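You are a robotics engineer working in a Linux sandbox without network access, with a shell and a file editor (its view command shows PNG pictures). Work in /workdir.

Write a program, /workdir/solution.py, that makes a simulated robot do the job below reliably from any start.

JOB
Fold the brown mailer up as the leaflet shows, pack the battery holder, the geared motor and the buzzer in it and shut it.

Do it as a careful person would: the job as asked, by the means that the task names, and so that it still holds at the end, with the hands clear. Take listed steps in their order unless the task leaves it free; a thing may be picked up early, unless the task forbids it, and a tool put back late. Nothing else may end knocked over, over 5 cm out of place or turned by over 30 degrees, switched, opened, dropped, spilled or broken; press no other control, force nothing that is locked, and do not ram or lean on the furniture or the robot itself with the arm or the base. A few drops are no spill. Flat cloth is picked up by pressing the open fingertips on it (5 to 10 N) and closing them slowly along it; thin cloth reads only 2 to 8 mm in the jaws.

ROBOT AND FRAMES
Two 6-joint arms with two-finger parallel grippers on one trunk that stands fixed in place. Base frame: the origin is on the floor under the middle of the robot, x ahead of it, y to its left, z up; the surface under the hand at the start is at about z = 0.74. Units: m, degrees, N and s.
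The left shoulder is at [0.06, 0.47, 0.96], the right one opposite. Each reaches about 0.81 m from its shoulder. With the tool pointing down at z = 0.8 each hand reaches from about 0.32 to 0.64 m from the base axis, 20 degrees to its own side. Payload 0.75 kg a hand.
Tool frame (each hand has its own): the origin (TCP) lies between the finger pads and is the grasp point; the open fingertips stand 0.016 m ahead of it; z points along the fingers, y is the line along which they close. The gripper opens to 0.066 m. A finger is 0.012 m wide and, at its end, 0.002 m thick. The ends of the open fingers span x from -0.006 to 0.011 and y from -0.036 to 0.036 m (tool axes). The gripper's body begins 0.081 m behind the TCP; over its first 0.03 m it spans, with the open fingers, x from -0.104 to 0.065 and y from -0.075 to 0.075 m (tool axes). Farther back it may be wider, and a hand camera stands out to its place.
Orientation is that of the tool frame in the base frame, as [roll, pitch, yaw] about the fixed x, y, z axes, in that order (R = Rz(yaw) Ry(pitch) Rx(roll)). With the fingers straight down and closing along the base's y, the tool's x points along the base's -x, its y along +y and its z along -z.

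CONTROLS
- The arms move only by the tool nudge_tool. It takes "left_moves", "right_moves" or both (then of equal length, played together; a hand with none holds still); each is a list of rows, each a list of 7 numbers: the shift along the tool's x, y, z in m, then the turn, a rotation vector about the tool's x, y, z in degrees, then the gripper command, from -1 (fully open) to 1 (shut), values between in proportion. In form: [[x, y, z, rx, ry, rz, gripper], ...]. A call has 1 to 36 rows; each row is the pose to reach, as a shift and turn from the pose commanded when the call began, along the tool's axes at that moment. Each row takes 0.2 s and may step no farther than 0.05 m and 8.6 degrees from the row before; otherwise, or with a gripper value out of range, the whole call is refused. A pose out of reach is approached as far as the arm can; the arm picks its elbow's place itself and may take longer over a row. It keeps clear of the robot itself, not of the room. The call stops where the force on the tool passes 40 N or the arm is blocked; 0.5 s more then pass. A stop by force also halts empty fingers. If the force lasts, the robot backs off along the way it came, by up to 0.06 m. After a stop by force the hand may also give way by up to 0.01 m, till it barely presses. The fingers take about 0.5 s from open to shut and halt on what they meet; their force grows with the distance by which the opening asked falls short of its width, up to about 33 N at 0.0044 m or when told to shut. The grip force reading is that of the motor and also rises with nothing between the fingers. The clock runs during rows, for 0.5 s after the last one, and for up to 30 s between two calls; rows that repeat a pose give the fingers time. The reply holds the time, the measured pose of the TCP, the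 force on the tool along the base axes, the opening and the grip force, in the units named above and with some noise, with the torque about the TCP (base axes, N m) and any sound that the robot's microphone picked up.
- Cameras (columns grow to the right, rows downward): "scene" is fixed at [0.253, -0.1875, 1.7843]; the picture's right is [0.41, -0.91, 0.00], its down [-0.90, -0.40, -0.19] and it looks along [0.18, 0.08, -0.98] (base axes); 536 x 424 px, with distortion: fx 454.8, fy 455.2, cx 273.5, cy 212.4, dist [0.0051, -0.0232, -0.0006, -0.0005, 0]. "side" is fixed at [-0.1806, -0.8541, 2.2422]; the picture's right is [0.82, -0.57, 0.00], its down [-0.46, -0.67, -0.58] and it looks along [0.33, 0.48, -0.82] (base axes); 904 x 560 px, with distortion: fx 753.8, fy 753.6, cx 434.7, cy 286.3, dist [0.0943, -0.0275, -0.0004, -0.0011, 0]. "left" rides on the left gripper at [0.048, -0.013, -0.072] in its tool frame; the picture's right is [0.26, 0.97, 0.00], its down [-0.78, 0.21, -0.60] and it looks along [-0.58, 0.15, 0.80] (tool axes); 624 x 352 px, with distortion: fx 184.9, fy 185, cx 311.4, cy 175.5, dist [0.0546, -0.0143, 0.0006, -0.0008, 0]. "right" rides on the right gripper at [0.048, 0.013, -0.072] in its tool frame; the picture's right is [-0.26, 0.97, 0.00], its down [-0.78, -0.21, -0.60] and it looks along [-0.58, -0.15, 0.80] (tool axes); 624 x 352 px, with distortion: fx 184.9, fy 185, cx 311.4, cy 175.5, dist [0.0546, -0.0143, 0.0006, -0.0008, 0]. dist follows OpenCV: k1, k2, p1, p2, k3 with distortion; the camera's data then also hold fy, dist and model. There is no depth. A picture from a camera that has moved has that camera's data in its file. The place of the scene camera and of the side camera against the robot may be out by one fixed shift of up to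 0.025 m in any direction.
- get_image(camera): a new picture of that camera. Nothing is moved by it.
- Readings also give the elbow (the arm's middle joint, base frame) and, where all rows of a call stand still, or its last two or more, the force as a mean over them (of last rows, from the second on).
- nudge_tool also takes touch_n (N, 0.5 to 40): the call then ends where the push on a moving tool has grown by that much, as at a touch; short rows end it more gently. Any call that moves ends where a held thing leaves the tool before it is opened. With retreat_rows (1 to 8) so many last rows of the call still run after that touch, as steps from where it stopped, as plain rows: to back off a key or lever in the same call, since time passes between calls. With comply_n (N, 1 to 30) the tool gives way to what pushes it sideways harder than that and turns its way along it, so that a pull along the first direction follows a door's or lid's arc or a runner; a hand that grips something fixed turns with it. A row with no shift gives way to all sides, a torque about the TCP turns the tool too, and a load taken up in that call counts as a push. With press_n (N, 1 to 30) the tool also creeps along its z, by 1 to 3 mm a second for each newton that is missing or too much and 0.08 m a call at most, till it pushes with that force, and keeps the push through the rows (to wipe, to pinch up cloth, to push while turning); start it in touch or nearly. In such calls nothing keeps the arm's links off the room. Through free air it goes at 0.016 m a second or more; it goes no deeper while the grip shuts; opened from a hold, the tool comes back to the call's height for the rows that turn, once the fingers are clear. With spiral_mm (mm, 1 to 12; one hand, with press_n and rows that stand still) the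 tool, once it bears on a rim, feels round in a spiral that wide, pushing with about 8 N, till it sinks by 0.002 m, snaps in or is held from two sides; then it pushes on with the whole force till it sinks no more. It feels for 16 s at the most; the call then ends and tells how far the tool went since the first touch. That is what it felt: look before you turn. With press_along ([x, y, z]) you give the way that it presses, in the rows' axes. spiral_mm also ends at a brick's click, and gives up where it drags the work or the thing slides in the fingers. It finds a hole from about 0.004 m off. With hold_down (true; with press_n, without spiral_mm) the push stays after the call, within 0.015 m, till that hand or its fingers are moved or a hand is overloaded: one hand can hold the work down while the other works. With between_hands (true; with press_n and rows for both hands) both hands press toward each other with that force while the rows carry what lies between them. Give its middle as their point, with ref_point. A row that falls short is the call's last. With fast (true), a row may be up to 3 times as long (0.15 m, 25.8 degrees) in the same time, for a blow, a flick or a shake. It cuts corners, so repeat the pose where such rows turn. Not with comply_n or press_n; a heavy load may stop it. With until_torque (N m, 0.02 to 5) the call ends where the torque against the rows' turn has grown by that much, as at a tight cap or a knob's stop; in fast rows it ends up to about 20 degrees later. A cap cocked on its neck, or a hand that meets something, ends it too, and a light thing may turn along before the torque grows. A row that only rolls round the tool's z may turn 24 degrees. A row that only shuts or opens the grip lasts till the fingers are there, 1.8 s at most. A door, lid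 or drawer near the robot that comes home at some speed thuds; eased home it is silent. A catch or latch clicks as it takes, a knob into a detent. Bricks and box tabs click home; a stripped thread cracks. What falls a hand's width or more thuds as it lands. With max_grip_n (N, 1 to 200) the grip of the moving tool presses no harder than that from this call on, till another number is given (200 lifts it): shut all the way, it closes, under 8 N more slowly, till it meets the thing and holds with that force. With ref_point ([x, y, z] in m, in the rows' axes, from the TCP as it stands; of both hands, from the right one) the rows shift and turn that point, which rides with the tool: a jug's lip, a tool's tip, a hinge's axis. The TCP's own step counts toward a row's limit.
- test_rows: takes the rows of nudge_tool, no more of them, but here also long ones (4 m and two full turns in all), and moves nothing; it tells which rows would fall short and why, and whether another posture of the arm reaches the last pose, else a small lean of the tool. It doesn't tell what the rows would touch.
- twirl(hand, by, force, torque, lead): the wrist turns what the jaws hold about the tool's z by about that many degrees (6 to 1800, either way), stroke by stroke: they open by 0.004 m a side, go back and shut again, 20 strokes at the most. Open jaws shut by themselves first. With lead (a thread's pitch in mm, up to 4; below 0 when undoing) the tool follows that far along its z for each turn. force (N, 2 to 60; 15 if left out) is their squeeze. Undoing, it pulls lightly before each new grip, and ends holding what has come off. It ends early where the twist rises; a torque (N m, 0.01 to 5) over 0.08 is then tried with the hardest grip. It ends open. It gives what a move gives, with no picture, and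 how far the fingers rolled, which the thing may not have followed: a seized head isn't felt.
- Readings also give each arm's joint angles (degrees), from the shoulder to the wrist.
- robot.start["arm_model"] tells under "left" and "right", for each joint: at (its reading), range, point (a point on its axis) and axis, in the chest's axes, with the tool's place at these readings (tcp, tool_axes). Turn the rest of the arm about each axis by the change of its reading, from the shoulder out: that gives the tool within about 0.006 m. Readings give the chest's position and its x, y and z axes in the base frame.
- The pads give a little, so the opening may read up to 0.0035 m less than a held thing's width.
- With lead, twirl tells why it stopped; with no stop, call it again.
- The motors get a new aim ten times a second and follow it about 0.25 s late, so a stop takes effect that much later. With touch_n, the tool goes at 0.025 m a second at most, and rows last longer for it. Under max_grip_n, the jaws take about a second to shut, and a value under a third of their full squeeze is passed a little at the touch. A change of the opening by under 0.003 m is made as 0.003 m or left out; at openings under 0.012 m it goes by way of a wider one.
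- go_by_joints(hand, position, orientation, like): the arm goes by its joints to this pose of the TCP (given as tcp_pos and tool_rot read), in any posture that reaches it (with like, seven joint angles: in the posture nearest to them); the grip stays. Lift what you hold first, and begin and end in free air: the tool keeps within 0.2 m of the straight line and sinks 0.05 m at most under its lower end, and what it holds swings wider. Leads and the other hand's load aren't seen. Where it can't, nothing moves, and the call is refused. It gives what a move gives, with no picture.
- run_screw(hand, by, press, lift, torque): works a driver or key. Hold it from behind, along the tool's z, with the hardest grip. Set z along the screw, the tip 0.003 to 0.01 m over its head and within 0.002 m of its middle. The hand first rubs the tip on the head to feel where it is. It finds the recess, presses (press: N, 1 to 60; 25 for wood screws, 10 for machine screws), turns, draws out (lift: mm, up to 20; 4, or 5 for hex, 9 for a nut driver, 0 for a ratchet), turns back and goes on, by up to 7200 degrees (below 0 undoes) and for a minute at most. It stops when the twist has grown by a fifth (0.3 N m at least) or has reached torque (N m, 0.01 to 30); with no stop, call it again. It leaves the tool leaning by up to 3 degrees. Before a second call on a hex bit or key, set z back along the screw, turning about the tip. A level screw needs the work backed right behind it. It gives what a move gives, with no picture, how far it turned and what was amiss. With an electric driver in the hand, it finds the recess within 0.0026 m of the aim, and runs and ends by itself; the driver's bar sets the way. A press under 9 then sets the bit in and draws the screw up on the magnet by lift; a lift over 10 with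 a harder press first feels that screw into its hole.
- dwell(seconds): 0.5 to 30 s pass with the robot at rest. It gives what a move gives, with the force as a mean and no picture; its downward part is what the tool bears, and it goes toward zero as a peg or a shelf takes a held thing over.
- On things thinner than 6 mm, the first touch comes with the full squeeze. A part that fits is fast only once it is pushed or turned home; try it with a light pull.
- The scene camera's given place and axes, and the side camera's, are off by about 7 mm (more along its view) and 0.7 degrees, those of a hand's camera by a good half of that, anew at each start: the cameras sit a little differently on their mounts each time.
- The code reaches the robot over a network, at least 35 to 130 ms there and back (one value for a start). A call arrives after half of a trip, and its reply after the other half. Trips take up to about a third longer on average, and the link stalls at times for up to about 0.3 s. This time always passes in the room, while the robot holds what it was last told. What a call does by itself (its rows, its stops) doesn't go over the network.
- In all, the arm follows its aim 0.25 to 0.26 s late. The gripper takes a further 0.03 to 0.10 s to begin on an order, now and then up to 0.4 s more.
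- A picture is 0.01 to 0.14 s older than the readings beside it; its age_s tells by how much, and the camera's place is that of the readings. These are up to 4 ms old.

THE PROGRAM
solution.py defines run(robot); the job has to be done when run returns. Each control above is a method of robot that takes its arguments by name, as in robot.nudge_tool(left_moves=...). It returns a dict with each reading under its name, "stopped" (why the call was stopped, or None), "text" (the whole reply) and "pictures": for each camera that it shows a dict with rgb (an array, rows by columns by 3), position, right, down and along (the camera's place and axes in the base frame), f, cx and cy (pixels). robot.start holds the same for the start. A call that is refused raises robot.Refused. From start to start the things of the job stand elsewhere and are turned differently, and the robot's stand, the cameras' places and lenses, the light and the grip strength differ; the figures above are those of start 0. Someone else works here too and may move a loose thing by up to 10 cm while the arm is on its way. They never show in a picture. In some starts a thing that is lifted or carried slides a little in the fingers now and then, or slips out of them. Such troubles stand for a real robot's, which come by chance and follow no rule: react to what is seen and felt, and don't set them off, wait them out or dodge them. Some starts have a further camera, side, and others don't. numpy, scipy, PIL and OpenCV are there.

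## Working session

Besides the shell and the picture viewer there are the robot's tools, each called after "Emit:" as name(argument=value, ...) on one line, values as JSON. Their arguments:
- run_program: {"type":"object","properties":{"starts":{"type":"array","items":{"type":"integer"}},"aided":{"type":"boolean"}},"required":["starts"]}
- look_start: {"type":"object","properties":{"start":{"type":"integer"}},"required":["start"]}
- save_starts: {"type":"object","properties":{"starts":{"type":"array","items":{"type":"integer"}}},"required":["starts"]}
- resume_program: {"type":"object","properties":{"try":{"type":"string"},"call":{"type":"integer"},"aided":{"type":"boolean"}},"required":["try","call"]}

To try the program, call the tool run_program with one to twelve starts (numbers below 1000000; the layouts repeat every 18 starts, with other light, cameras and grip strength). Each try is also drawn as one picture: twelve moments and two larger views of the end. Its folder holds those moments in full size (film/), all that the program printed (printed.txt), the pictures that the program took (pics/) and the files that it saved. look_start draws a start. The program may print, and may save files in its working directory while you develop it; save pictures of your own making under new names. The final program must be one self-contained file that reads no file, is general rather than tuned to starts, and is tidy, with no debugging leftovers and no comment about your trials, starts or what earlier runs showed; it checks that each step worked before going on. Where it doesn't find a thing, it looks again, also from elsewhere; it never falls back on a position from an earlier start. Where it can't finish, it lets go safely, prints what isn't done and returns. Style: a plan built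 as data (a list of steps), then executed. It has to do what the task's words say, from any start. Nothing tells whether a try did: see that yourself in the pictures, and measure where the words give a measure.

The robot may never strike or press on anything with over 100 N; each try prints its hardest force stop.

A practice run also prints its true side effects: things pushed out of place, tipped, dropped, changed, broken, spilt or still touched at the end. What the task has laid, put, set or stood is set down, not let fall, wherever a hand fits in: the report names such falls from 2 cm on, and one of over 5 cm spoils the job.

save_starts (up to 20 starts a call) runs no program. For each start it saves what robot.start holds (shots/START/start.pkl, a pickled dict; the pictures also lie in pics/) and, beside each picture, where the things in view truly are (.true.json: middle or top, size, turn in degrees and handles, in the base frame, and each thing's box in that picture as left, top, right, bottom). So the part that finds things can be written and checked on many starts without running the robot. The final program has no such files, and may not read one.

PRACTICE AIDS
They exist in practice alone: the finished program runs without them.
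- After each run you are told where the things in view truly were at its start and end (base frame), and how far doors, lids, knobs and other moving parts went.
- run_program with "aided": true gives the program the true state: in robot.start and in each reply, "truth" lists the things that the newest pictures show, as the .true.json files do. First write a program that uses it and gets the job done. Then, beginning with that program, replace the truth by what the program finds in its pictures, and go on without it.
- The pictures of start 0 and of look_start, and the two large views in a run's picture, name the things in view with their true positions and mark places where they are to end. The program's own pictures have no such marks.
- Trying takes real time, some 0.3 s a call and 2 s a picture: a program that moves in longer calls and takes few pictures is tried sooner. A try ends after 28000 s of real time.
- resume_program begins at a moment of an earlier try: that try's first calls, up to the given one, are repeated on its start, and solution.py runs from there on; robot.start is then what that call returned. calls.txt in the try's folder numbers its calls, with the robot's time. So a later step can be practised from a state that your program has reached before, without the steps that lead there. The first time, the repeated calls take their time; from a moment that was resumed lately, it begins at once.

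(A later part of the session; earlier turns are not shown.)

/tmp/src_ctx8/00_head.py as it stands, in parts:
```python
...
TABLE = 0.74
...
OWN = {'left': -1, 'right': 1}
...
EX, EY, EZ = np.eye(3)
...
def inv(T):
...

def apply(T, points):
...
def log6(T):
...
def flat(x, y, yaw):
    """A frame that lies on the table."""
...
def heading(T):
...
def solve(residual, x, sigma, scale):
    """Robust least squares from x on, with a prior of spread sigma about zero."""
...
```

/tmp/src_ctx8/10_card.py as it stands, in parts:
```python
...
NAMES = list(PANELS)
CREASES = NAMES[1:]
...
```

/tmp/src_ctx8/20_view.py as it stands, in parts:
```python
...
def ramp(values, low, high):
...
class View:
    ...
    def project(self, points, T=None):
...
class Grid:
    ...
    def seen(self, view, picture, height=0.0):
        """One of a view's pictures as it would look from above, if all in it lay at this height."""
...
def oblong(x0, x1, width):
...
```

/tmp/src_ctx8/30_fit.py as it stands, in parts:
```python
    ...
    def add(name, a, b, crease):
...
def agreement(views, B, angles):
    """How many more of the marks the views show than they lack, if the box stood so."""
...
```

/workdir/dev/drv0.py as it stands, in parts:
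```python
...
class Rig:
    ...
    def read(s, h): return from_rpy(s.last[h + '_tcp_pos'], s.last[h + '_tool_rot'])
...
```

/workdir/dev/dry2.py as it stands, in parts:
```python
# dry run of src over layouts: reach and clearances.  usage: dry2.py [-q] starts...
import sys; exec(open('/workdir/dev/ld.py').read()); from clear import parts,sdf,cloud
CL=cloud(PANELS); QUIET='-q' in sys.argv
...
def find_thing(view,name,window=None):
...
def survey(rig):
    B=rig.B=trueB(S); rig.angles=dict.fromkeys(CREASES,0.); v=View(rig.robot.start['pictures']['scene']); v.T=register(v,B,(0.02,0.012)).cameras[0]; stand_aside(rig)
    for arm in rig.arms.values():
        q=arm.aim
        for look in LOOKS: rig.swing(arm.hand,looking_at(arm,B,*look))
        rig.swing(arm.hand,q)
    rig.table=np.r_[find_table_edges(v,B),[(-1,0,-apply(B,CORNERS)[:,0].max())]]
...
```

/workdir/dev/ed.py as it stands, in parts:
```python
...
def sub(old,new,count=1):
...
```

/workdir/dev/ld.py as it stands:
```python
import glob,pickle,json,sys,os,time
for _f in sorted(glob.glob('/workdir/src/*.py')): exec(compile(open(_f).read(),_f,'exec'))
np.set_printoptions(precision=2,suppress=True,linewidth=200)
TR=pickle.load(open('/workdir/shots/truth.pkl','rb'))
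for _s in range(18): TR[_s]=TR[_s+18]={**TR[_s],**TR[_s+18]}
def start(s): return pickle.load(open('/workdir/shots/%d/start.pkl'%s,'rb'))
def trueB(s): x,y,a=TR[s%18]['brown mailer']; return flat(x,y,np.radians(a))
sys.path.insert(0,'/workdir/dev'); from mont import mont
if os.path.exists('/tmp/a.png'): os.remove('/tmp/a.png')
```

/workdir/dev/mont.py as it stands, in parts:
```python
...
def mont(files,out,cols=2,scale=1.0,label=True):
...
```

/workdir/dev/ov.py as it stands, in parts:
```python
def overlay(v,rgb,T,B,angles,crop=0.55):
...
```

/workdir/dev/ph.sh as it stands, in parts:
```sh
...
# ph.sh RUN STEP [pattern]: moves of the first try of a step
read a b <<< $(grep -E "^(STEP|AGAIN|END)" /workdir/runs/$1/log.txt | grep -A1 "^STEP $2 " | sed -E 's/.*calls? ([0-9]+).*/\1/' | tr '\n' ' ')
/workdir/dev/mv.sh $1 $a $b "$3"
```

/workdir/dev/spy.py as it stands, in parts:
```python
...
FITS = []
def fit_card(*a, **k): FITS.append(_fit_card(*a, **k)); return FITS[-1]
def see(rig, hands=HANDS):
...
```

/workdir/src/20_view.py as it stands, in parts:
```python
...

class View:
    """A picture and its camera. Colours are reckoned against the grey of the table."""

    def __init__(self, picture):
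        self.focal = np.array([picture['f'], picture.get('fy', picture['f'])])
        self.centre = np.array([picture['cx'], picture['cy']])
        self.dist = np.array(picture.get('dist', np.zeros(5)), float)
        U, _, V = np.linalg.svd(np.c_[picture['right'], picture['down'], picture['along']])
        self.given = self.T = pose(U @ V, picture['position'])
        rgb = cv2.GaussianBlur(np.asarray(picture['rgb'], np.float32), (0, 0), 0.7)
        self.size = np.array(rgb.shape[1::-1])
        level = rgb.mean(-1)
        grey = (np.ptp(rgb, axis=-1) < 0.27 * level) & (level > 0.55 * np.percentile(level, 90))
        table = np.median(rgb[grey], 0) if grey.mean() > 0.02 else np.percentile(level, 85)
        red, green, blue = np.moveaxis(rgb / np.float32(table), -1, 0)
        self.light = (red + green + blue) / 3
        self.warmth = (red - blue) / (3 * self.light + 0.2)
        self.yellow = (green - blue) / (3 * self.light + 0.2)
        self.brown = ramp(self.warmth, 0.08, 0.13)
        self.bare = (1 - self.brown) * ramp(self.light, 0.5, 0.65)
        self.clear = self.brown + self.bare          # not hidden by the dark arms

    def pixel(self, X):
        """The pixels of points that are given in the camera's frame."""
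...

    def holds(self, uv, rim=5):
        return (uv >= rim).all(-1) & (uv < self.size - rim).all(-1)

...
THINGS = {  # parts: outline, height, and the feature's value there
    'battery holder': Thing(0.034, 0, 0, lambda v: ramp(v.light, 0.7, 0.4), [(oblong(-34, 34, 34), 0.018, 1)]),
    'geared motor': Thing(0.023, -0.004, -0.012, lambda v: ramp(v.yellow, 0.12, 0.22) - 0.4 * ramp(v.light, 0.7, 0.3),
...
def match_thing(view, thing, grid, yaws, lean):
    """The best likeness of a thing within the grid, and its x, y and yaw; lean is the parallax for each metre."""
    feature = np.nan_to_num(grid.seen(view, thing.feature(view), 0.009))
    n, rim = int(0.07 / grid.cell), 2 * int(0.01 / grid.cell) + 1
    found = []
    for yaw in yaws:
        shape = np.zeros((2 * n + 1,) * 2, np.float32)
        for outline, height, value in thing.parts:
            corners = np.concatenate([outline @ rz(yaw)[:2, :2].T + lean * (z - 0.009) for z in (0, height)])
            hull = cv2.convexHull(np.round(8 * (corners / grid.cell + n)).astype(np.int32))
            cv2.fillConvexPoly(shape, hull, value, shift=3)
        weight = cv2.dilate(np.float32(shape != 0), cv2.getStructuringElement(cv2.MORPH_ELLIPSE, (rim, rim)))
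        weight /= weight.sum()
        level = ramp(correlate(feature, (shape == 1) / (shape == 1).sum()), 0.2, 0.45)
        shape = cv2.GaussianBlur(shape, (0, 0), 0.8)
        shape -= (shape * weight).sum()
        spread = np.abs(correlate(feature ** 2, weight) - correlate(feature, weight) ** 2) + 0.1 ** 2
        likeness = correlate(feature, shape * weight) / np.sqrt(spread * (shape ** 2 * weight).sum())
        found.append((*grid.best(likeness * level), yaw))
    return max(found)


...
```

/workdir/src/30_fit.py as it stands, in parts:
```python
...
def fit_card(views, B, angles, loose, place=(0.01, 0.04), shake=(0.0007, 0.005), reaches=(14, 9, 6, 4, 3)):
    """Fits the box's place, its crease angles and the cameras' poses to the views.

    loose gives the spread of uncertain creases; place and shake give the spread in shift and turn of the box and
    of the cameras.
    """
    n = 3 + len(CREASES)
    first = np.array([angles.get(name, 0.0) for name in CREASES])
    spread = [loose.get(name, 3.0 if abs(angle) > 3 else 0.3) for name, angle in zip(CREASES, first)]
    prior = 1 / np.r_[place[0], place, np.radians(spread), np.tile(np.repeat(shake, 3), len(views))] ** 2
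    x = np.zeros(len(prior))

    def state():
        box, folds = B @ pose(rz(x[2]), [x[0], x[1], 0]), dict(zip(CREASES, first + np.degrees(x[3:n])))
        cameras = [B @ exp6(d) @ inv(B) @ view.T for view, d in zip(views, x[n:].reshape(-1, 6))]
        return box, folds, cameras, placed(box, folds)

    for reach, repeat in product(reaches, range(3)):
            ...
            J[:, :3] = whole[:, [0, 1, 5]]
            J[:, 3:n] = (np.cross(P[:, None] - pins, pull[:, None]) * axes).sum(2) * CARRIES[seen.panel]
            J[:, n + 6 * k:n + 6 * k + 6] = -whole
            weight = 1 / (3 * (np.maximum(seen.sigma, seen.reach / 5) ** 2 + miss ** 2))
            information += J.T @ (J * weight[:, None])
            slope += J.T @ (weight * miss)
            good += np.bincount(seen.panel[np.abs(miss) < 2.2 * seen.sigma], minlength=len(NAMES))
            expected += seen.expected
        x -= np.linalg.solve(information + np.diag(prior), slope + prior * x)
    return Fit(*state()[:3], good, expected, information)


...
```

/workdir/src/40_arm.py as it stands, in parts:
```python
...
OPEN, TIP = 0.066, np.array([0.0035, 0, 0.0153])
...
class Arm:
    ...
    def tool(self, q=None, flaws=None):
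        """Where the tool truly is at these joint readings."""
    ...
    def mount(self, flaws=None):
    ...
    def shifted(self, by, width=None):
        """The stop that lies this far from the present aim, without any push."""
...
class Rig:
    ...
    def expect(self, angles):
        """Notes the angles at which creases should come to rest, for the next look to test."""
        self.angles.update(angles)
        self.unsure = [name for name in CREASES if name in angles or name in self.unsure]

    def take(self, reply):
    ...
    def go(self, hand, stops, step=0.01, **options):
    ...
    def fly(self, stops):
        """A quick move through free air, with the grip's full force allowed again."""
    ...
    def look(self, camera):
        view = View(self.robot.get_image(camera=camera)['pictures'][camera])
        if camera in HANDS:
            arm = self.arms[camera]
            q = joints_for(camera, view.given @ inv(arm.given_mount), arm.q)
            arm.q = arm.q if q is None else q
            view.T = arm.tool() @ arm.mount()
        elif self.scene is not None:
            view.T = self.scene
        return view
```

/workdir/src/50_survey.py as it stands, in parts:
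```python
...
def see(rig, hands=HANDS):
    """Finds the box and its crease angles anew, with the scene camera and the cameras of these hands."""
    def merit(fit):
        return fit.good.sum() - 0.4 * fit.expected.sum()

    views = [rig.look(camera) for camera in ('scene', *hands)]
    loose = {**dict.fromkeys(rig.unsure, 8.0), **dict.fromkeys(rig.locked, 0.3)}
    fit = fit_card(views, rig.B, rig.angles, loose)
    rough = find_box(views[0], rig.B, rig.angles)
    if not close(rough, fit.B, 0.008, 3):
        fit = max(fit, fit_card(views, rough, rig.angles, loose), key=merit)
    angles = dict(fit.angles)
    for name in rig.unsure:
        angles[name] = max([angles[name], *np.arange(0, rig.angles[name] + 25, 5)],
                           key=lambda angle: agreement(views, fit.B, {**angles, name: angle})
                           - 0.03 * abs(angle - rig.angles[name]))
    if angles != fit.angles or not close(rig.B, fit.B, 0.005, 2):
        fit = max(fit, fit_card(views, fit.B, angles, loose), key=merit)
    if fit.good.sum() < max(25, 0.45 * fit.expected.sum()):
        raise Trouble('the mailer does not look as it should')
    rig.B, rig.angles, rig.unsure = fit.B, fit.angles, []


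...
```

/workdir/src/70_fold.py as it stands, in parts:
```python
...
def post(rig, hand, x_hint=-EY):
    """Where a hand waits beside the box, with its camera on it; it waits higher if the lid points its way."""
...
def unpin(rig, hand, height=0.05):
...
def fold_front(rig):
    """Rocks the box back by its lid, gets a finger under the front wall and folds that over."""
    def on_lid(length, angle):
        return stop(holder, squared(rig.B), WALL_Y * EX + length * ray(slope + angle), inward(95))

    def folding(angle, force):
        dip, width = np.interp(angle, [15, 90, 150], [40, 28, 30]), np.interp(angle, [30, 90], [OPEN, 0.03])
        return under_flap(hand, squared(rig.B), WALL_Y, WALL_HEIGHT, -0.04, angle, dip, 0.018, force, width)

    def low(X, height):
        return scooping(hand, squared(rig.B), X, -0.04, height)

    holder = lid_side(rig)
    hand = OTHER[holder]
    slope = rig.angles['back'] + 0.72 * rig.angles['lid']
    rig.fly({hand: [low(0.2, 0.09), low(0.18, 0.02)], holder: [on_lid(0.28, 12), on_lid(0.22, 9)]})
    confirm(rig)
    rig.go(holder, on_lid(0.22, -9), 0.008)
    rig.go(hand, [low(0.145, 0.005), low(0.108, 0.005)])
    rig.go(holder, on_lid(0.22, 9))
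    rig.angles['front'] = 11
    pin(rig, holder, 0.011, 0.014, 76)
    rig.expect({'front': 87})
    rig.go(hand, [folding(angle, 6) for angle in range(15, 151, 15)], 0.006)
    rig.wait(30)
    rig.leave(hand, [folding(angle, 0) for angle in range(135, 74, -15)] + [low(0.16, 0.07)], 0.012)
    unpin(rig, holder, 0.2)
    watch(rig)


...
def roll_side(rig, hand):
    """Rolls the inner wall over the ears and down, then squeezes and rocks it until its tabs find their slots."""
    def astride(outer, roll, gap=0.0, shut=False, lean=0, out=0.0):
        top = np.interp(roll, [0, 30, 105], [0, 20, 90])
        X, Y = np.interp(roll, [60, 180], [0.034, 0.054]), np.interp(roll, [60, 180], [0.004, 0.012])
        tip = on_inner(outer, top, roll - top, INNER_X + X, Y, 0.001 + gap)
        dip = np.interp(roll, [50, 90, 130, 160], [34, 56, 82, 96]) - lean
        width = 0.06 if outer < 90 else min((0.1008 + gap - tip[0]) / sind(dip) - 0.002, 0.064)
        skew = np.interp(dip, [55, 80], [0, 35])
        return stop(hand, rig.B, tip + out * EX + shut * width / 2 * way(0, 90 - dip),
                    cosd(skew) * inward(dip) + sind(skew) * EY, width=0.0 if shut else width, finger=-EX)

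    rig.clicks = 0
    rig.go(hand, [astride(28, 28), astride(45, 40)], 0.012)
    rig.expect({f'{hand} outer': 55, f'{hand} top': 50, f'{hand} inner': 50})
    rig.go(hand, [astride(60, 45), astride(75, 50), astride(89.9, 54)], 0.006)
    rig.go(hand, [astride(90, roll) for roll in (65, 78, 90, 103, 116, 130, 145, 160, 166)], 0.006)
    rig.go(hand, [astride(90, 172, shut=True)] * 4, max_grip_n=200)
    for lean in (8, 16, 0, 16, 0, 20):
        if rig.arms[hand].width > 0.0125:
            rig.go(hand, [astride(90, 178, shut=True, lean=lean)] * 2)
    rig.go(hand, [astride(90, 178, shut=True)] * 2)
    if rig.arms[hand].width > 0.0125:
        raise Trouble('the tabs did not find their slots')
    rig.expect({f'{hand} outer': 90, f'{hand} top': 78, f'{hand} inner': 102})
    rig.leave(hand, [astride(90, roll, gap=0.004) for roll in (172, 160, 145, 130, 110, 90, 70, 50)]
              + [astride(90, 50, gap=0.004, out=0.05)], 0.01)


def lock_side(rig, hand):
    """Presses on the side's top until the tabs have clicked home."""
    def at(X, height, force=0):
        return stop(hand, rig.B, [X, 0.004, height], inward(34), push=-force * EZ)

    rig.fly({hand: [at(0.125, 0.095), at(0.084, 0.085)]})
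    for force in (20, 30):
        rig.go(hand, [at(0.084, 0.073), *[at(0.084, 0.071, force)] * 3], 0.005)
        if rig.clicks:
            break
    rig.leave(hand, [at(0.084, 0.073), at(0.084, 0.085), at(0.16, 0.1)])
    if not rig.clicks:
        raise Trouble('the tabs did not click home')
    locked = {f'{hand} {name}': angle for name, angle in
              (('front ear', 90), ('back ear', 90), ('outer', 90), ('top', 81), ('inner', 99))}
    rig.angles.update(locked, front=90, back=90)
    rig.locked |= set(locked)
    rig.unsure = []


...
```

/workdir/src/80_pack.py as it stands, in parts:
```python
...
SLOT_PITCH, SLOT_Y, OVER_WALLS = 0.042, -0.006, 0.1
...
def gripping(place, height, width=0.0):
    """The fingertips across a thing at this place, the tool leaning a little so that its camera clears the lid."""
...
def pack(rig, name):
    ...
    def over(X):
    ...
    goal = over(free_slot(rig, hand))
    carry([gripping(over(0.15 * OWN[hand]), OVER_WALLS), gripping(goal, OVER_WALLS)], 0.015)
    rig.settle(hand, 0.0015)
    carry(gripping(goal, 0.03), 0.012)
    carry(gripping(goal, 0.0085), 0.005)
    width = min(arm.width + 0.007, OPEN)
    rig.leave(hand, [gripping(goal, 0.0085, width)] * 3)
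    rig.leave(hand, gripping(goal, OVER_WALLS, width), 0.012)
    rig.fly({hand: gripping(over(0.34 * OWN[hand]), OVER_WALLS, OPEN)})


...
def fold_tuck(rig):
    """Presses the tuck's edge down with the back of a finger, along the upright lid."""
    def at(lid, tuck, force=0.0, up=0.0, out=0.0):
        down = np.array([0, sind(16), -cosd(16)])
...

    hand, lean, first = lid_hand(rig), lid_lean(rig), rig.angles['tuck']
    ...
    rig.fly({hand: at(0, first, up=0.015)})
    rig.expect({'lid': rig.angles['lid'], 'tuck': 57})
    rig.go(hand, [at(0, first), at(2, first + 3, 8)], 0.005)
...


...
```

```bash
cd /workdir; cat > /tmp/e.py <<'E'
exec(open('/workdir/dev/ed.py').read())
sub('''    for lean in (8, 16, 0, 16, 0, 20):
        if rig.arms[hand].width > 0.0125:
            rig.go(hand, [astride(90, 178, shut=True, lean=lean)] * 2)
    rig.go(hand, [astride(90, 178, shut=True)] * 2)
    if rig.arms[hand].width > 0.0125:
        raise''','''    for leans in ((8, 16, 0), (16, 0), (20, 0), (20, 0)):
        for lean in leans:
            rig.go(hand, [astride(90, 178, shut=True, lean=lean)] * 2)
        if rig.arms[hand].width < 0.011:
            break
    else:
        raise''')
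E
python3 /tmp/e.py; grep -B1 -A1 TROUBLE runs/065_start4/log.txt | head -4 | cut -c1-200; sed -n '/^STEP 2 /,/^STEP 3 /p' runs/065_start5/log.txt | cut -c1-170;  sed -n '/^STEP 13 /,$p' runs/065_start5/log.txt | cut -c1-190
```

```text
 [145] fold_front:1394 (0.417 -0.036 -1.7) err(-1.1 0.9 0.1) 358/378 front=12(12) back=51(49)
   TROUBLE [149] a place is beyond the reach of the left hand ['fold_front:1399', 'unpin:1289', 'leave:830']
 [161] watch:1267 (0.417 -0.036 -2.0) err(-0.9 0.3 -0.2) 389/494 front=88(88) LFE=0(-13) RFE=0(-13)
--
STEP 2 make room for folding call 41 t=96
 [44] battery holder 0.87 (0.271 0.311 -135.0) err(-1.3 1.5 -0.8)
 [44] buzzer 0.90 (0.483 -0.227 -20.0) err(0.5 1.8 -177.8)
 [44] geared motor 0.89 (0.681 -0.191 -50.0) err(0.9 -3.4 -5.8)
 [46] battery holder 0.77 (0.319 0.466 -90.0) err(-145.1 -72.3 44.2)
 [48] battery holder 0.77 (0.373 0.626 -90.0) err(-298.1 -145.9 44.2)
 [50] battery holder 0.72 (0.432 0.787 -95.0) err(-455.0 -215.6 39.2)
   TROUBLE [50] the battery holder is no longer where it was ['make_room:1227', 'slide:1206', 'hover_over:1198']
 [61] watch:1267 (0.352 0.043 -69.3) err(0.3 -0.2 -0.0) 666/692 
AGAIN 2 make room for folding call 63 t=125
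 [66] battery holder 0.87 (0.271 0.311 -135.0) err(-1.3 1.5 -0.8)
 [66] buzzer 0.90 (0.483 -0.227 -20.0) err(0.5 1.8 -177.8)
 [66] geared motor 0.89 (0.681 -0.191 -50.0) err(0.9 -3.4 -5.8)
 [68] battery holder 0.77 (0.319 0.466 -90.0) err(-145.1 -72.3 44.2)
 [70] battery holder 0.76 (0.371 0.622 -90.0) err(-294.2 -144.2 44.2)
 [72] battery holder 0.72 (0.429 0.783 -90.0) err(-450.0 -215.0 44.2)
   TROUBLE [72] the battery holder is no longer where it was ['make_room:1227', 'slide:1206', 'hover_over:1198']
 [83] watch:1267 (0.353 0.043 -69.3) err(0.3 -0.2 -0.0) 663/691 
AGAIN 2 make room for folding call 85 t=156
 [88] battery holder 0.87 (0.271 0.311 -135.0) err(-1.3 1.5 -0.8)
 [88] buzzer 0.90 (0.483 -0.227 -20.0) err(0.5 1.8 -177.8)
 [88] geared motor 0.89 (0.681 -0.191 -50.0) err(0.9 -3.4 -5.8)
 [90] battery holder 0.77 (0.317 0.466 -90.0) err(-144.1 -73.3 44.2)
 [92] battery holder 0.76 (0.369 0.622 -95.0) err(-292.5 -146.0 39.2)
 [94] battery holder 0.74 (0.424 0.779 -95.0) err(-443.7 -215.7 39.2)
   TROUBLE [94] the battery holder is no longer where it was ['make_room:1227', 'slide:1206', 'hover_over:1198']
 [105] watch:1267 (0.353 0.043 -69.3) err(0.3 -0.1 -0.0) 668/696 
AGAIN 2 make room for folding call 107 t=187
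 [110] battery holder 0.87 (0.271 0.311 -135.0) err(-1.3 1.5 -0.8)
 [110] buzzer 0.90 (0.483 -0.227 -20.0) err(0.5 1.8 -177.8)
 [110] geared motor 0.89 (0.681 -0.191 -50.0) err(0.9 -3.4 -5.8)
 [112] battery holder 0.76 (0.272 0.312 -135.0) err(-2.0 1.5 -0.8)
 [118] battery holder 0.84 (0.328 0.365 -130.0) err(-2.3 3.5 1.2)
 [120] buzzer 0.84 (0.485 -0.224 -25.0) err(-0.2 -1.8 177.2)
 [126] buzzer 0.84 (0.512 -0.298 -30.0) err(0.1 -1.5 173.2)
STEP 3 turn the blank sideways call 126 t=226
STEP 13 pack the battery holder call 360 t=879
 [361] covered 0
 [363] battery holder 0.85 (0.327 0.364 -130.0) err(-0.9 3.4 1.2)
 [370] pack:1651 (0.374 0.003 -89.7) err(-2.0 0.6 -0.5) 111/195 LFE=90(90)
 [380] covered 1976
STEP 14 pack the geared motor call 380 t=914
 [381] covered 1964
 [383] geared motor 0.85 (0.685 -0.187 -40.0) err(1.0 3.0 4.2)
 [389] geared motor 0.90 (0.556 -0.377 150.0) err(-28.8 -0.5 -175.8)
 [391] geared motor 0.94 (0.577 -0.391 -35.0) err(-3.9 -0.6 -0.8)
 [393] geared motor 0.93 (0.575 -0.389 -35.0) err(-6.7 -0.0 -0.8)
 [400] pack:1651 (0.374 0.003 -89.7) err(1.0 1.6 0.5) 70/165 
   TROUBLE [401] the mailer does not look as it should ['pack:1651', 'confirm:1049', 'see:1899']
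 [413] watch:1267 (0.372 0.006 -90.8) err(-1.9 0.3 -0.6) 189/292 
 [416] covered 1952
AGAIN 14 pack the geared motor call 416 t=979
 [417] covered 1976
 [420] geared motor 0.86 (0.579 -0.392 -30.0) err(-0.5 -2.4 5.2)
 [422] geared motor 0.93 (0.576 -0.389 -35.0) err(-5.1 -2.0 0.2)
 [429] pack:1651 (0.372 0.007 -91.3) err(-2.8 -0.3 -1.0) 95/188 front=93(90)
 [439] covered 3228
STEP 15 pack the buzzer call 439 t=1020
 [440] covered 3220
 [442] buzzer 0.88 (0.507 -0.298 -25.0) err(4.9 -0.0 178.2)
 [448] pack:1651 (0.372 0.007 -91.2) err(-2.8 -0.4 -1.0) 98/186 
 [456] covered 4520
STEP 16 fold the right wing call 456 t=1048
 [459] fold_wing:1679 (0.373 0.008 -90.7) err(-3.3 0.9 -0.5) 123/193 tuck=54(14)
 [466] fold_wing:1683 (0.371 0.002 -89.5) err(-2.9 1.7 -0.2) 123/186 
 [475] fold_wing:1688 (0.367 0.000 -90.8) err(-3.0 -2.2 -1.5) 164/298,174/306 RW=98(93)
STEP 17 fold the left wing call 477 t=1118
 [480] fold_wing:1679 (0.368 0.000 -91.3) err(-2.7 -1.1 -2.0) 117/207 
 [487] fold_wing:1683 (0.370 -0.001 -90.7) err(-2.7 -0.6 -1.4) 119/182 back=85(89)
 [496] fold_wing:1688 (0.370 -0.002 -90.0) err(-2.6 -0.5 -0.7) 171/348,175/359 LW=97(92) RW=94(93)
STEP 18 fold the tuck call 498 t=1187
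 [500] fold_tuck:1709 (0.369 -0.002 -90.3) err(-2.8 -0.8 -1.0) 187/399 
 [509] fold_tuck:1718 (0.370 -0.002 -89.6) err(-2.4 -0.2 -0.4) 174/358,275/371 back=92(89) lid=-4(-1) tuck=8(14) LW=91(92) RW=97(93)
AGAIN 18 fold the tuck call 511 t=1207
 [513] fold_tuck:1709 (0.370 -0.003 -89.7) err(-1.4 0.0 -0.4) 234/374 lid=-1(-0) tuck=12(14) RW=94(93)
 [522] fold_tuck:1718 (0.370 -0.002 -89.5) err(-1.5 -0.8 -0.3) 298/398 lid=-6(-0) tuck=66(14)
STEP 19 shut the lid call 524 t=1230
 [526] shut_lid:1736 (0.370 -0.002 -89.7) err(-1.6 -0.9 -0.5) 212/282 tuck=66(65)
 [538] shut_lid:1753 (0.371 -0.004 -90.2) err(-3.0 -0.3 0.1) 160/224,162/226 lid=87(-1) tuck=88(65)
END [] calls 550 t=1312 LBE=90 LO=90 LT=87 back=89 LI=93 LFE=90 LW=92 front=90 lid=-1 RBE=90 RO=90 tuck=65 RW=93 RFE=90 RT=83 RI=96
```

```bash
cd /workdir; cat dev/ov.py | head -40; ls runs/065_start5/p04[4-6]* runs/065_start5/p40[0-2]* runs/065_start5/p51[01]* runs/065_start5/p509*; python3 dev/v.py 065_start5 3 0.7 46 400 401 509 510 511
```

```text
def overlay(v,rgb,T,B,angles,crop=0.55):
    im=(255*(rgb[...,::-1]/255.)**0.8).astype(np.uint8); F=placed(B,angles); M=np.array([[1.,0,0],[0,1,0]])
    if T[2,3]>1.5:
        c=v.project(B[None,:3,3]+[0.02,0,0.03],T)[0]; k=624/crop/1.3/(v.focal[0]/(T[2,3]-TABLE)); M=np.array([[k,0,312-k*c[0]],[0,k,176-k*c[1]]]); im=cv2.warpAffine(im,M,(624,352),flags=cv2.INTER_CUBIC)
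    px=lambda uv:uv@M[:,:2].T+M[:,2]
    for i,p in enumerate(PANELS.values()):
        O=p.outline; O=np.concatenate([np.linspace(a,b,8) for a,b in zip(O,np.roll(O,-1,0))]); X=apply(inv(T)@F[i],np.c_[O,0*O[:,0]+MID]); uv=px(v.pixel(X)); ok=(X[:,2]>0.01)&(np.hypot(X[:,0],X[:,1])<2.05*X[:,2])
        for k in range(len(O)-1):
            if ok[k] and ok[k+1] and k%2: cv2.line(im,tuple((uv[k]*8).astype(int).tolist()),tuple((uv[k+1]*8).astype(int).tolist()),(255,0,0),1,cv2.LINE_AA,3)
    g=sight_marks(v,T,F,angles,3)
    if g:
        for u,e,s in zip(px(g.uv),misses(v,T,g,moved(F,g.panel,g.point)),g.sigma): cv2.circle(im,tuple(u.round().astype(int).tolist()),2,(0,255,0) if abs(e)<2.2*s else (0,0,255),-1)
    return im
runs/065_start5/p044_scene.pkl
runs/065_start5/p046_left.pkl
runs/065_start5/p400_scene.pkl
runs/065_start5/p401_left.pkl
runs/065_start5/p509_scene.pkl
runs/065_start5/p510_left.pkl
runs/065_start5/p511_right.pkl
```

View /tmp/a.png

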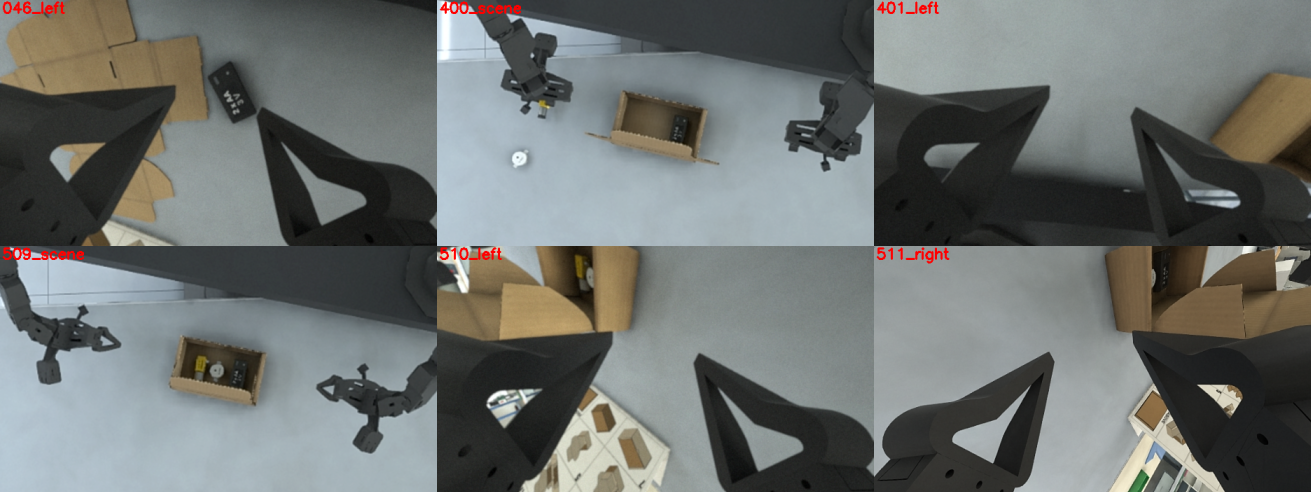

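```bash
cd /workdir; cat > dev/rs.py <<'E'
# replay of a saved see(): load(run,n) -> rig (look() returns the saved pictures), hands
exec(open('/workdir/dev/ld.py').read()); exec(open('/workdir/dev/ov.py').read())
class _U(pickle.Unpickler):
    def find_class(s, m, n): return globals()[n] if n in globals() and not m.startswith(('numpy', 'scipy')) else super().find_class(m, n)
class Saved:
    def __init__(s,d,n):
        s.pics={}; s.truth={}
        for k in range(3):
            f=glob.glob('%s/p%03d_*.pkl'%(d,n+k))
            if not f or (k and 'scene' in f[0]): break
            p,t=pickle.load(open(f[0],'rb')); c=f[0].split('_')[-1][:-4]
            if c in s.pics: break
            s.pics[c]=p; s.truth.update({x['name'].replace('brown mailer ',''):x for x in t or []})
    def get_image(s,camera): return {'pictures':s.pics}
def load(run,n):
    d='/workdir/runs/'+run; rig,_=_U(open('%s/s%03d.pkl'%(d,n),'rb')).load(); rig.robot=Saved(d,n); return rig,[c for c in rig.robot.pics if c!='scene']
def shots(rig,fit):
    return [overlay(rig.look(c),rig.robot.pics[c]['rgb'],T,fit.B,fit.angles,0.4) for c,T in zip(rig.robot.pics,fit.cameras)]
E
cat > /tmp/t.py <<'E'
exec(open('/workdir/dev/rs.py').read())
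rig,h=load('065_start5',509); views=[rig.look(c) for c in rig.robot.pics]
print({k:round(v) for k,v in rig.angles.items()},rig.unsure)
loose = {**dict.fromkeys(rig.unsure, 8.0), **dict.fromkeys(rig.locked, 0.3)}
fit=fit_card(views,rig.B,rig.angles,loose); print({k:round(v) for k,v in fit.angles.items()}); print(dict(zip(NAMES,zip(fit.good.tolist(),fit.expected.tolist()))))
for v in views: print([round(agreement([v],fit.B,{**fit.angles,'tuck':a})) for a in range(0,85,5)])
print(log6(inv(rig.scene)@views[0].given)*[1e3,1e3,1e3,57,57,57])
mont(shots(rig,fit),'/tmp/a.png',2,1.0)
E
python3 /tmp/t.py
```

```text
{'front': 95, 'back': 85, 'lid': 1, 'tuck': 57, 'left outer': 89, 'left top': 81, 'left inner': 99, 'left front ear': 90, 'left back ear': 90, 'left wing': 95, 'right outer': 90, 'right top': 81, 'right inner': 99, 'right front ear': 90, 'right back ear': 90, 'right wing': 93} ['lid', 'tuck']
{'front': 95, 'back': 89, 'lid': -6, 'tuck': 63, 'left outer': 89, 'left top': 81, 'left inner': 99, 'left front ear': 90, 'left back ear': 90, 'left wing': 93, 'right outer': 90, 'right top': 81, 'right inner': 99, 'right front ear': 90, 'right back ear': 90, 'right wing': 94}
{'base': (13, 41), 'front': (0, 0), 'back': (1, 1), 'lid': (0, 2), 'tuck': (55, 85), 'left outer': (23, 38), 'left top': (8, 9), 'left inner': (12, 12), 'left front ear': (0, 0), 'left back ear': (0, 0), 'left wing': (12, 51), 'right outer': (17, 35), 'right top': (8, 8), 'right inner': (11, 21), 'right front ear': (0, 0), 'right back ear': (0, 0), 'right wing': (14, 55)}
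[20, 18, 6, 5, 7, 33, 19, 22, 27, 22, 22, 19, 22, 23, 24, 21, 22]
[17, 16, 16, 16, 16, 16, 17, 17, 18, 19, 20, 19, 19, 17, 16, 16, 16]
[0, 0, 0, 0, 0, 0, 0, 0, 2, 3, 3, 2, 3, 2, 0, 0, -1]
[ -5.5  -36.61  -6.07  -1.2    0.44   0.22]
```

View /tmp/a.png

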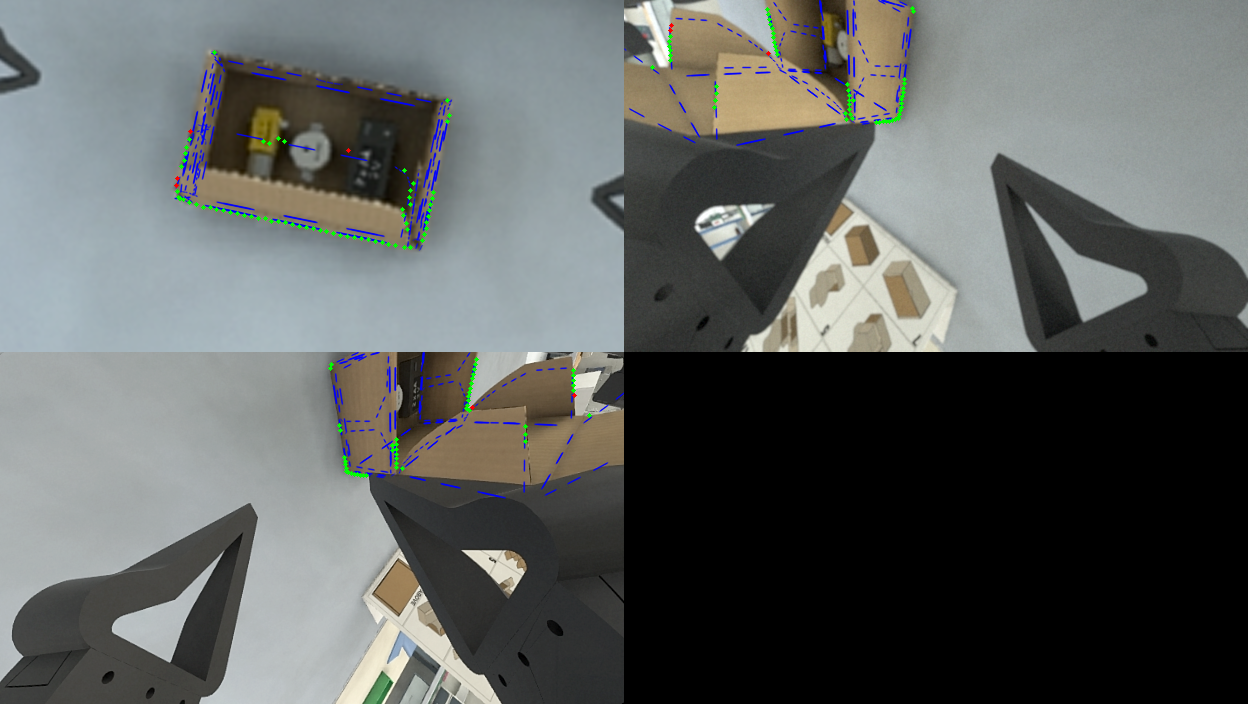

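```bash
cd /workdir; cat dev/clear.py | head -30; cat > /tmp/e.py <<'E'
exec(open('/workdir/dev/ed.py').read())
sub('''        x -= np.linalg.solve(information + np.diag(prior), slope + prior * x)
''','''        x -= np.linalg.solve(information + np.diag(prior), slope + prior * x)
        x[3:n] = np.clip(x[3:n], -3 * spread, 3 * spread)
''')
sub("spread = [loose.get(name, 3.0 if abs(angle) > 3 else 0.3) for name, angle in zip(CREASES, first)]","spread = np.radians([loose.get(name, 3.0 if abs(angle) > 3 else 0.3) for name, angle in zip(CREASES, first)])")
sub("place, np.radians(spread), np.tile","place, spread, np.tile")
sub("max(25, 0.45 * fit.expected.sum())","max(25, 0.36 * fit.expected.sum())")
sub("    rig.B, rig.angles, rig.unsure = fit.B, fit.angles, []\n","    rig.B, rig.unsure = fit.B, []\n    rig.angles.update({name: angle for name, angle in fit.angles.items() if name not in rig.locked})\n")
sub("        self.angles.update(angles)\n","        self.angles.update(angles)\n        self.locked -= set(angles)\n")
sub('''    rig.angles.update(locked, front=90, back=90)
''','''    locked.update(front=89.5, back=89, lid=0.5)
    rig.angles.update(locked)
''')
sub("rig.expect({'lid': rig.angles['lid'], 'tuck': 57})","rig.expect({'tuck': 62})")
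sub("    rig.fly({hand: gripping(over(0.34 * OWN[hand]), OVER_WALLS, OPEN)})","    rig.fly({hand: [gripping(over(0.27 * OWN[hand]), OVER_WALLS, OPEN), post(rig, hand, EX), post(rig, hand)]})")
sub('''    unpin(rig, holder, 0.2)
''','''    unpin(rig, holder, 0.16)
    rig.fly({holder: rig.arms[holder].shifted(0.04 * (EZ + rig.B[:3, 1]))})
''')
E
python3 /tmp/e.py; cat > /tmp/t.py <<'E'
exec(open('/workdir/dev/rs.py').read())
_f=fit_card; FITS=[]
def fit_card(*a,**k): FITS.append(_f(*a,**k)); return FITS[-1]
for run,lo in (('065_start5',355),):
  for f in sorted(glob.glob('/workdir/runs/%s/s???.pkl'%run)):
    n=int(f[-7:-4])
    if n<lo: continue
    rig,h=load(run,n); FITS.clear()
    if n<505: rig.angles['tuck']=13
    rig.angles.update(front=89.5,back=89); rig.locked|={'front','back'}
    if rig.angles['lid']<50: rig.angles['lid']=0.5; rig.locked.add('lid'); rig.unsure=[u for u in rig.unsure if u!='lid']
    see(rig,h); t=rig.robot.truth['brown mailer']; P=flat(*t.get('centre',t.get('middle'))[:2],np.radians(t['yaw'])); D=inv(rig.G@P)@rig.B
    print(n,h,np.r_[D[:2,3]*1e3,np.degrees(heading(D))],['%d/%d'%(f.good.sum(),f.expected.sum()) for f in FITS],[round(rig.angles[k]) for k in ('lid','tuck','left wing','right wing')])
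E
python3 /tmp/t.py; grep -o "err([^)]*)" runs/065_start5/log.txt | sed -n '26,62p' | tr '\n' ' '
```

```text
import numpy as np
from scipy.spatial import ConvexHull
def _box(x,y,z): return np.array([(a,b,c) for a in x for b in y for c in z],float)
def _parts(h,w):
    P={}; w=w*500
    sec=lambda t,x0,x1,y0,y1:_box((x0,x1),(w+y0,w+y1),(15.3-t,))
    for s,n in ((1,'+'),(-1,'-')):
        P['tip'+n]=np.r_[sec(0,-1.4,8.3,0,1.9),sec(6,-3.5,9.5,.6,4.5)]*[1,s,1]
        P['fin'+n]=np.r_[sec(6,-3.5,9.5,.6,4.5),sec(32,-13,15,3,16)]*[1,s,1]
        P['root'+n]=np.r_[sec(32,-13,15,3,16),sec(55,-25,25,5,26),sec(96,-23,23,5,24)]*[1,s,1]
    c=13 if h=='right' else -13
    P['rail']=_box((-22,22),(-75,75),(-81,-104)); P['block']=_box((-38,22),(-32,32),(-104,-215)); P['hump']=np.r_[_box((-38,),(-21,21),(-112,-133)),_box((-108,),(-21,21),(-94,-118))]; P['cam']=_box((44,66),(c-11,c+11),(-66,-89))
    return {k:v*1e-3 for k,v in P.items()}
_C={}
def parts(h,w):
    k=(h,round(w*1e3))
    if k not in _C:
        out={}
        for n,V in _parts(h,k[1]*1e-3).items():
            H=ConvexHull(V); E=np.unique(H.equations.round(6),axis=0); pts=[V]
            for s in H.simplices:
                for a,b in ((0,1),(1,2),(0,2)): pts.append(np.linspace(V[s[a]],V[s[b]],int(np.linalg.norm(V[s[a]]-V[s[b]])/0.006)+2))
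            out[n]=(E,np.unique(np.concatenate(pts).round(4),axis=0))
        _C[k]=out
    return _C[k]
def sdf(E,P): return (P@E[:,:3].T+E[:,3]).max(1)
def cloud(PANELS):
    import cv2
    out={}
    for n,(par,at,ax,O) in PANELS.items():
358 ['left', 'right'] [-2.1   0.54 -0.8 ] ['199/255'] [0, 11, 1, 0]
370 ['right'] [-3.19  1.75 -0.83] ['124/158'] [0, 12, 1, 0]
400 ['left'] [-2.85  2.19  0.07] ['67/100'] [0, 13, 1, 0]
413 ['left', 'right'] [-2.15  0.45 -0.54] ['192/252'] [0, 11, 1, 1]
429 ['left'] [-2.31  1.46 -0.36] ['98/125'] [0, 13, 1, 1]
448 ['left'] [-2.23  1.36 -0.35] ['91/119'] [0, 13, 1, 1]
459 ['right'] [-3.68  1.44 -0.75] ['126/161'] [0, 12, 1, 1]
466 ['right'] [-3.24  1.88 -0.48] ['122/156'] [0, 12, 1, 1]
475 ['left', 'right'] [-2.57 -0.45 -1.14] ['191/280', '191/279'] [0, 8, 1, 98]
480 ['left'] [-2.55 -0.15 -1.  ] ['120/181'] [0, 9, 1, 97]
487 ['left'] [-2.66  0.09 -0.81] ['115/163'] [0, 9, 1, 98]
496 ['left', 'right'] [-2.51 -0.47 -0.59] ['211/333', '208/319'] [0, 4, 85, 99]
500 ['left', 'right'] [-2.82 -0.42 -0.29] ['271/378'] [0, 9, 94, 92]
509 ['left', 'right'] [-2.41 -0.61 -0.28] ['204/338', '200/316'] [0, 6, 91, 93]
513 ['left', 'right'] [-1.5  -0.02 -0.55] ['233/354'] [0, 12, 92, 94]
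522 ['left', 'right'] [-1.3  -0.71 -0.32] ['232/342', '227/340'] [0, 62, 90, 94]
526 ['left'] [-2.15 -0.77 -1.11] ['170/241'] [0, 63, 91, 94]
538 ['left', 'right'] [-3.49 -1.78 -0.14] ['121/223', '129/226'] [88, 66, 90, 95]
err(-2.0 1.5 -0.8) err(-2.3 3.5 1.2) err(-0.2 -1.8 177.2) err(0.1 -1.5 173.2) err(-0.0 -0.1 -0.1) err(0.5 0.7 -0.5) err(0.9 0.5 -0.6) err(0.3 0.5 -0.7) err(0.7 0.0 -0.6) err(0.3 1.3 -0.7) err(0.3 1.3 -0.7) err(0.1 0.4 -0.8) err(-0.6 1.3 -0.9) err(-0.3 1.0 -0.7) err(-0.2 -0.0 -0.9) err(0.2 1.6 -0.9) err(0.2 1.0 -1.0) err(0.5 -0.3 -0.8) err(1.2 0.7 -0.5) err(0.5 2.9 -1.0) err(0.6 2.7 -1.0) err(-1.8 0.5 -0.7) err(-1.9 0.2 -0.6) err(-2.0 -0.1 -0.7) err(-1.3 -0.4 -0.9) err(-0.4 -0.7 -0.8) err(-1.7 0.3 -0.8) err(-1.6 0.8 -1.0) err(0.4 0.1 -0.9) err(-1.0 1.1 0.1) err(-1.0 0.3 -0.1) err(-1.4 0.2 -0.2) err(-1.2 -0.8 -0.2) err(-0.8 -0.0 -0.1) err(-0.0 -0.1 -0.1) err(-1.3 -0.1 -1.0) err(-1.8 0.4 -0.9) 
```

```bash
cd /workdir; cat > /tmp/e.py <<'E'
exec(open('/workdir/dev/ed.py').read())
sub('''        self.clear = self.brown + self.bare          # not hidden by the dark arms
''','''        self.clear = self.brown + self.bare          # not hidden by the dark arms
        self.past_fingers = np.ones_like(self.light)
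''')
sub('''    def holds(self, uv, rim=5):''','''    def mask_fingers(self, mount, width):
        for side in (1, -1):
            outline = self.project((FINGER + width / 2 * EY) * [1, side, 1], mount)
            cv2.fillConvexPoly(self.past_fingers, cv2.convexHull(np.int32(outline)), 0)

    def holds(self, uv, rim=5):''')
sub('''class View:
''','''FINGER = 1e-3 * np.array([*product((-3, 10), (-1.5, 3.5), [17]), *product((-25, 25), (1, 26), (-38, -65))])


class View:
''')
sub('''            view.T = arm.tool() @ arm.mount()
        elif''','''            view.T = arm.tool() @ arm.mount()
            view.mask_fingers(arm.mount(), arm.width)
        elif''')
sub("grid.seen(view, thing.feature(view), 0.009)","grid.seen(view, thing.feature(view) * view.past_fingers, 0.009)")
E
python3 /tmp/e.py; cat > /tmp/t.py <<'E'
exec(open('/workdir/dev/rs.py').read())
import re; out=[]
for d in sorted(glob.glob('/workdir/runs/065*')):
    rig,_=_U(open(d+'/ck03.pkl','rb')).load(); o=''
    for n,name,s,x,y in re.findall(r'\[(\d+)\] (battery holder) ([\d.]+) \((\S+) (\S+)',open(d+'/log.txt').read()):
        rig.robot=Saved(d,int(n)); c=list(rig.robot.pics)[0]
        if c=='scene' or name not in rig.robot.truth: continue
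        t=rig.robot.truth[name]; p=np.array(t.get('centre',t.get('middle'))[:2]); v=rig.look(c)
        P,l=find_thing(v,name,(p-.16,p+.16)); o+=' [%s] %s->%.2f %s'%(n,s,l,np.round((P[:2,3]-apply(rig.G,[*p,TABLE])[:2])*1e3))
        if l<0.8 and len(out)<2 and int(n) not in (48,50): out.append(np.uint8(rig.robot.pics[c]['rgb'][...,::-1]*0.7+(1-v.past_fingers)[...,None]*[0,0,70]))
    print(d[-7:],o)
mont(out,'/tmp/a.png',2,0.9)
E
python3 /tmp/t.py
```

```text
_start0  [54] 0.87->0.88 [ 5. -2.] [60] 0.87->0.88 [ 5. -2.]
_start1  [46] 0.85->0.86 [-1. -1.] [52] 0.85->0.86 [-2. -1.] [289] 0.86->0.86 [-2. -2.]
start15 
_start3  [296] 0.85->0.85 [ 2. -3.]
_start4 
_start5  [46] 0.77->0.80 [2. 1.] [48] 0.77->0.63 [17.  6.] [50] 0.72->0.00 [-228. -228.] [68] 0.77->0.80 [2. 1.] [70] 0.76->0.63 [17.  9.] [72] 0.72->0.00 [-228. -228.] [90] 0.77->0.81 [2. 1.] [92] 0.76->0.61 [14.  5.] [94] 0.74->0.00 [-228. -228.] [112] 0.76->0.81 [2. 1.] [118] 0.84->0.83 [5. 0.] [363] 0.85->0.85 [ 3. -2.]
_start7 
_start9 
```

View /tmp/a.png

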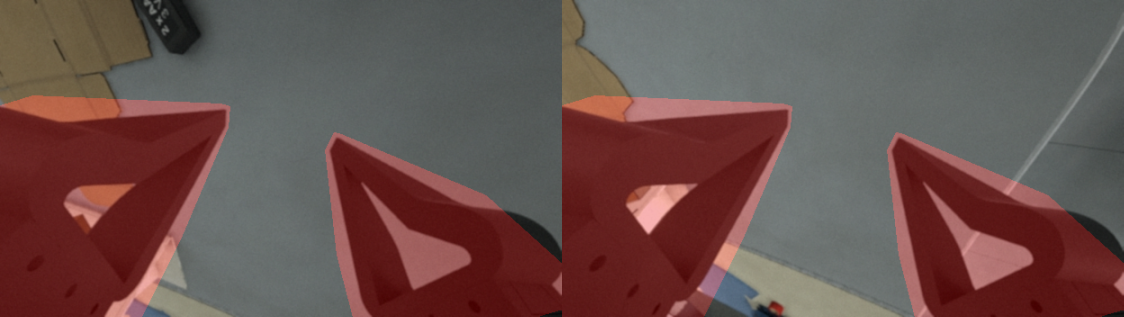

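```bash
cd /workdir; cat > /tmp/e.py <<'E'
exec(open('/workdir/dev/ed.py').read())
sub("(1, 26), (-38, -65)","(1, 30), (-39, -65)")
sub('''lambda v: ramp(v.light, 0.7, 0.4), [(oblong(-34, 34, 34), 0.018, 1)]),''','''lambda v: ramp(v.light, 0.7, 0.4) * (1 - v.brown),
                            [(oblong(-34, 34, 34), 0.018, 1)]),''')
E
python3 /tmp/e.py; python3 /tmp/t.py | cut -c1-330 | grep "\["; cat > /tmp/t2.py <<'E'
exec(open('/workdir/dev/ld.py').read())
for s in range(36):
    v=View(start(s)['pictures']['scene']); P,l=find_thing(v,'battery holder'); e=np.linalg.norm(P[:2,3]-TR[s]['battery holder'][:2])
    print('%d:%.2f%s'%(s,l,'' if e<.05 else '(WRONG)'),end=' ')
E
python3 /tmp/t2.py; python3 dev/dry2.py 4 5 | grep -v "leave_front\|unpin:34<fold_[be]\|slid"
```

```text
_start0  [54] 0.87->0.88 [ 5. -2.] [60] 0.87->0.88 [ 5. -2.]
_start1  [46] 0.85->0.86 [-1. -1.] [52] 0.85->0.86 [-2. -1.] [289] 0.86->0.86 [-2. -2.]
_start3  [296] 0.85->0.85 [ 2. -3.]
_start5  [46] 0.77->0.80 [2. 1.] [48] 0.77->0.61 [17.  6.] [50] 0.72->0.00 [-228. -228.] [68] 0.77->0.80 [2. 1.] [70] 0.76->0.61 [17.  9.] [72] 0.72->0.00 [-228. -228.] [90] 0.77->0.81 [2. 1.] [92] 0.76->0.59 [14.  5.] [94] 0.74->0.00 [-228. -228.] [112] 0.76->0.81 [2. 1.] [118] 0.84->0.83 [5. 0.] [363] 0.85->0.85 [ 3. -2.]
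0:0.90 1:0.88 2:0.91 3:0.67(WRONG) 4:0.72(WRONG) 5:0.85 6:0.70(WRONG) 7:0.68(WRONG) 8:0.63(WRONG) 9:0.66(WRONG) 10:0.84 11:0.91 12:0.71(WRONG) 13:0.90 14:0.84 15:0.83 16:0.69(WRONG) 17:0.72(WRONG) 18:0.91 19:0.88 20:0.90 21:0.67(WRONG) 22:0.68(WRONG) 23:0.87 24:0.72(WRONG) 25:0.72(WRONG) 26:0.65(WRONG) 27:0.69(WRONG) 28:0.69(WRONG) 29:0.66(WRONG) 30:0.91 31:0.91 32:0.69(WRONG) 33:0.89 34:0.63(WRONG) 35:0.65(WRONG) start 4
   fold_back:176 l.fin-:left wing 1@1.0
   sweep_flap:193<fold_ears:216 r.fin+:right front ear 2@1.0
   sweep_flap:193<fold_ears:216 l.fin-:left front ear 2@1.0
  => (0.405 -0.020 0) (0.395 0.020 -81) [] 271 97 977
start 5
   fold_back:176 r.fin+:right wing 1@1.0
   sweep_flap:193<fold_ears:216 r.fin+:right front ear 2@1.0
   sweep_flap:193<fold_ears:216 l.fin-:left front ear 2@1.0
  => (0.350 -0.050 0) (0.370 -0.000 -90) [] 271 97 984
```

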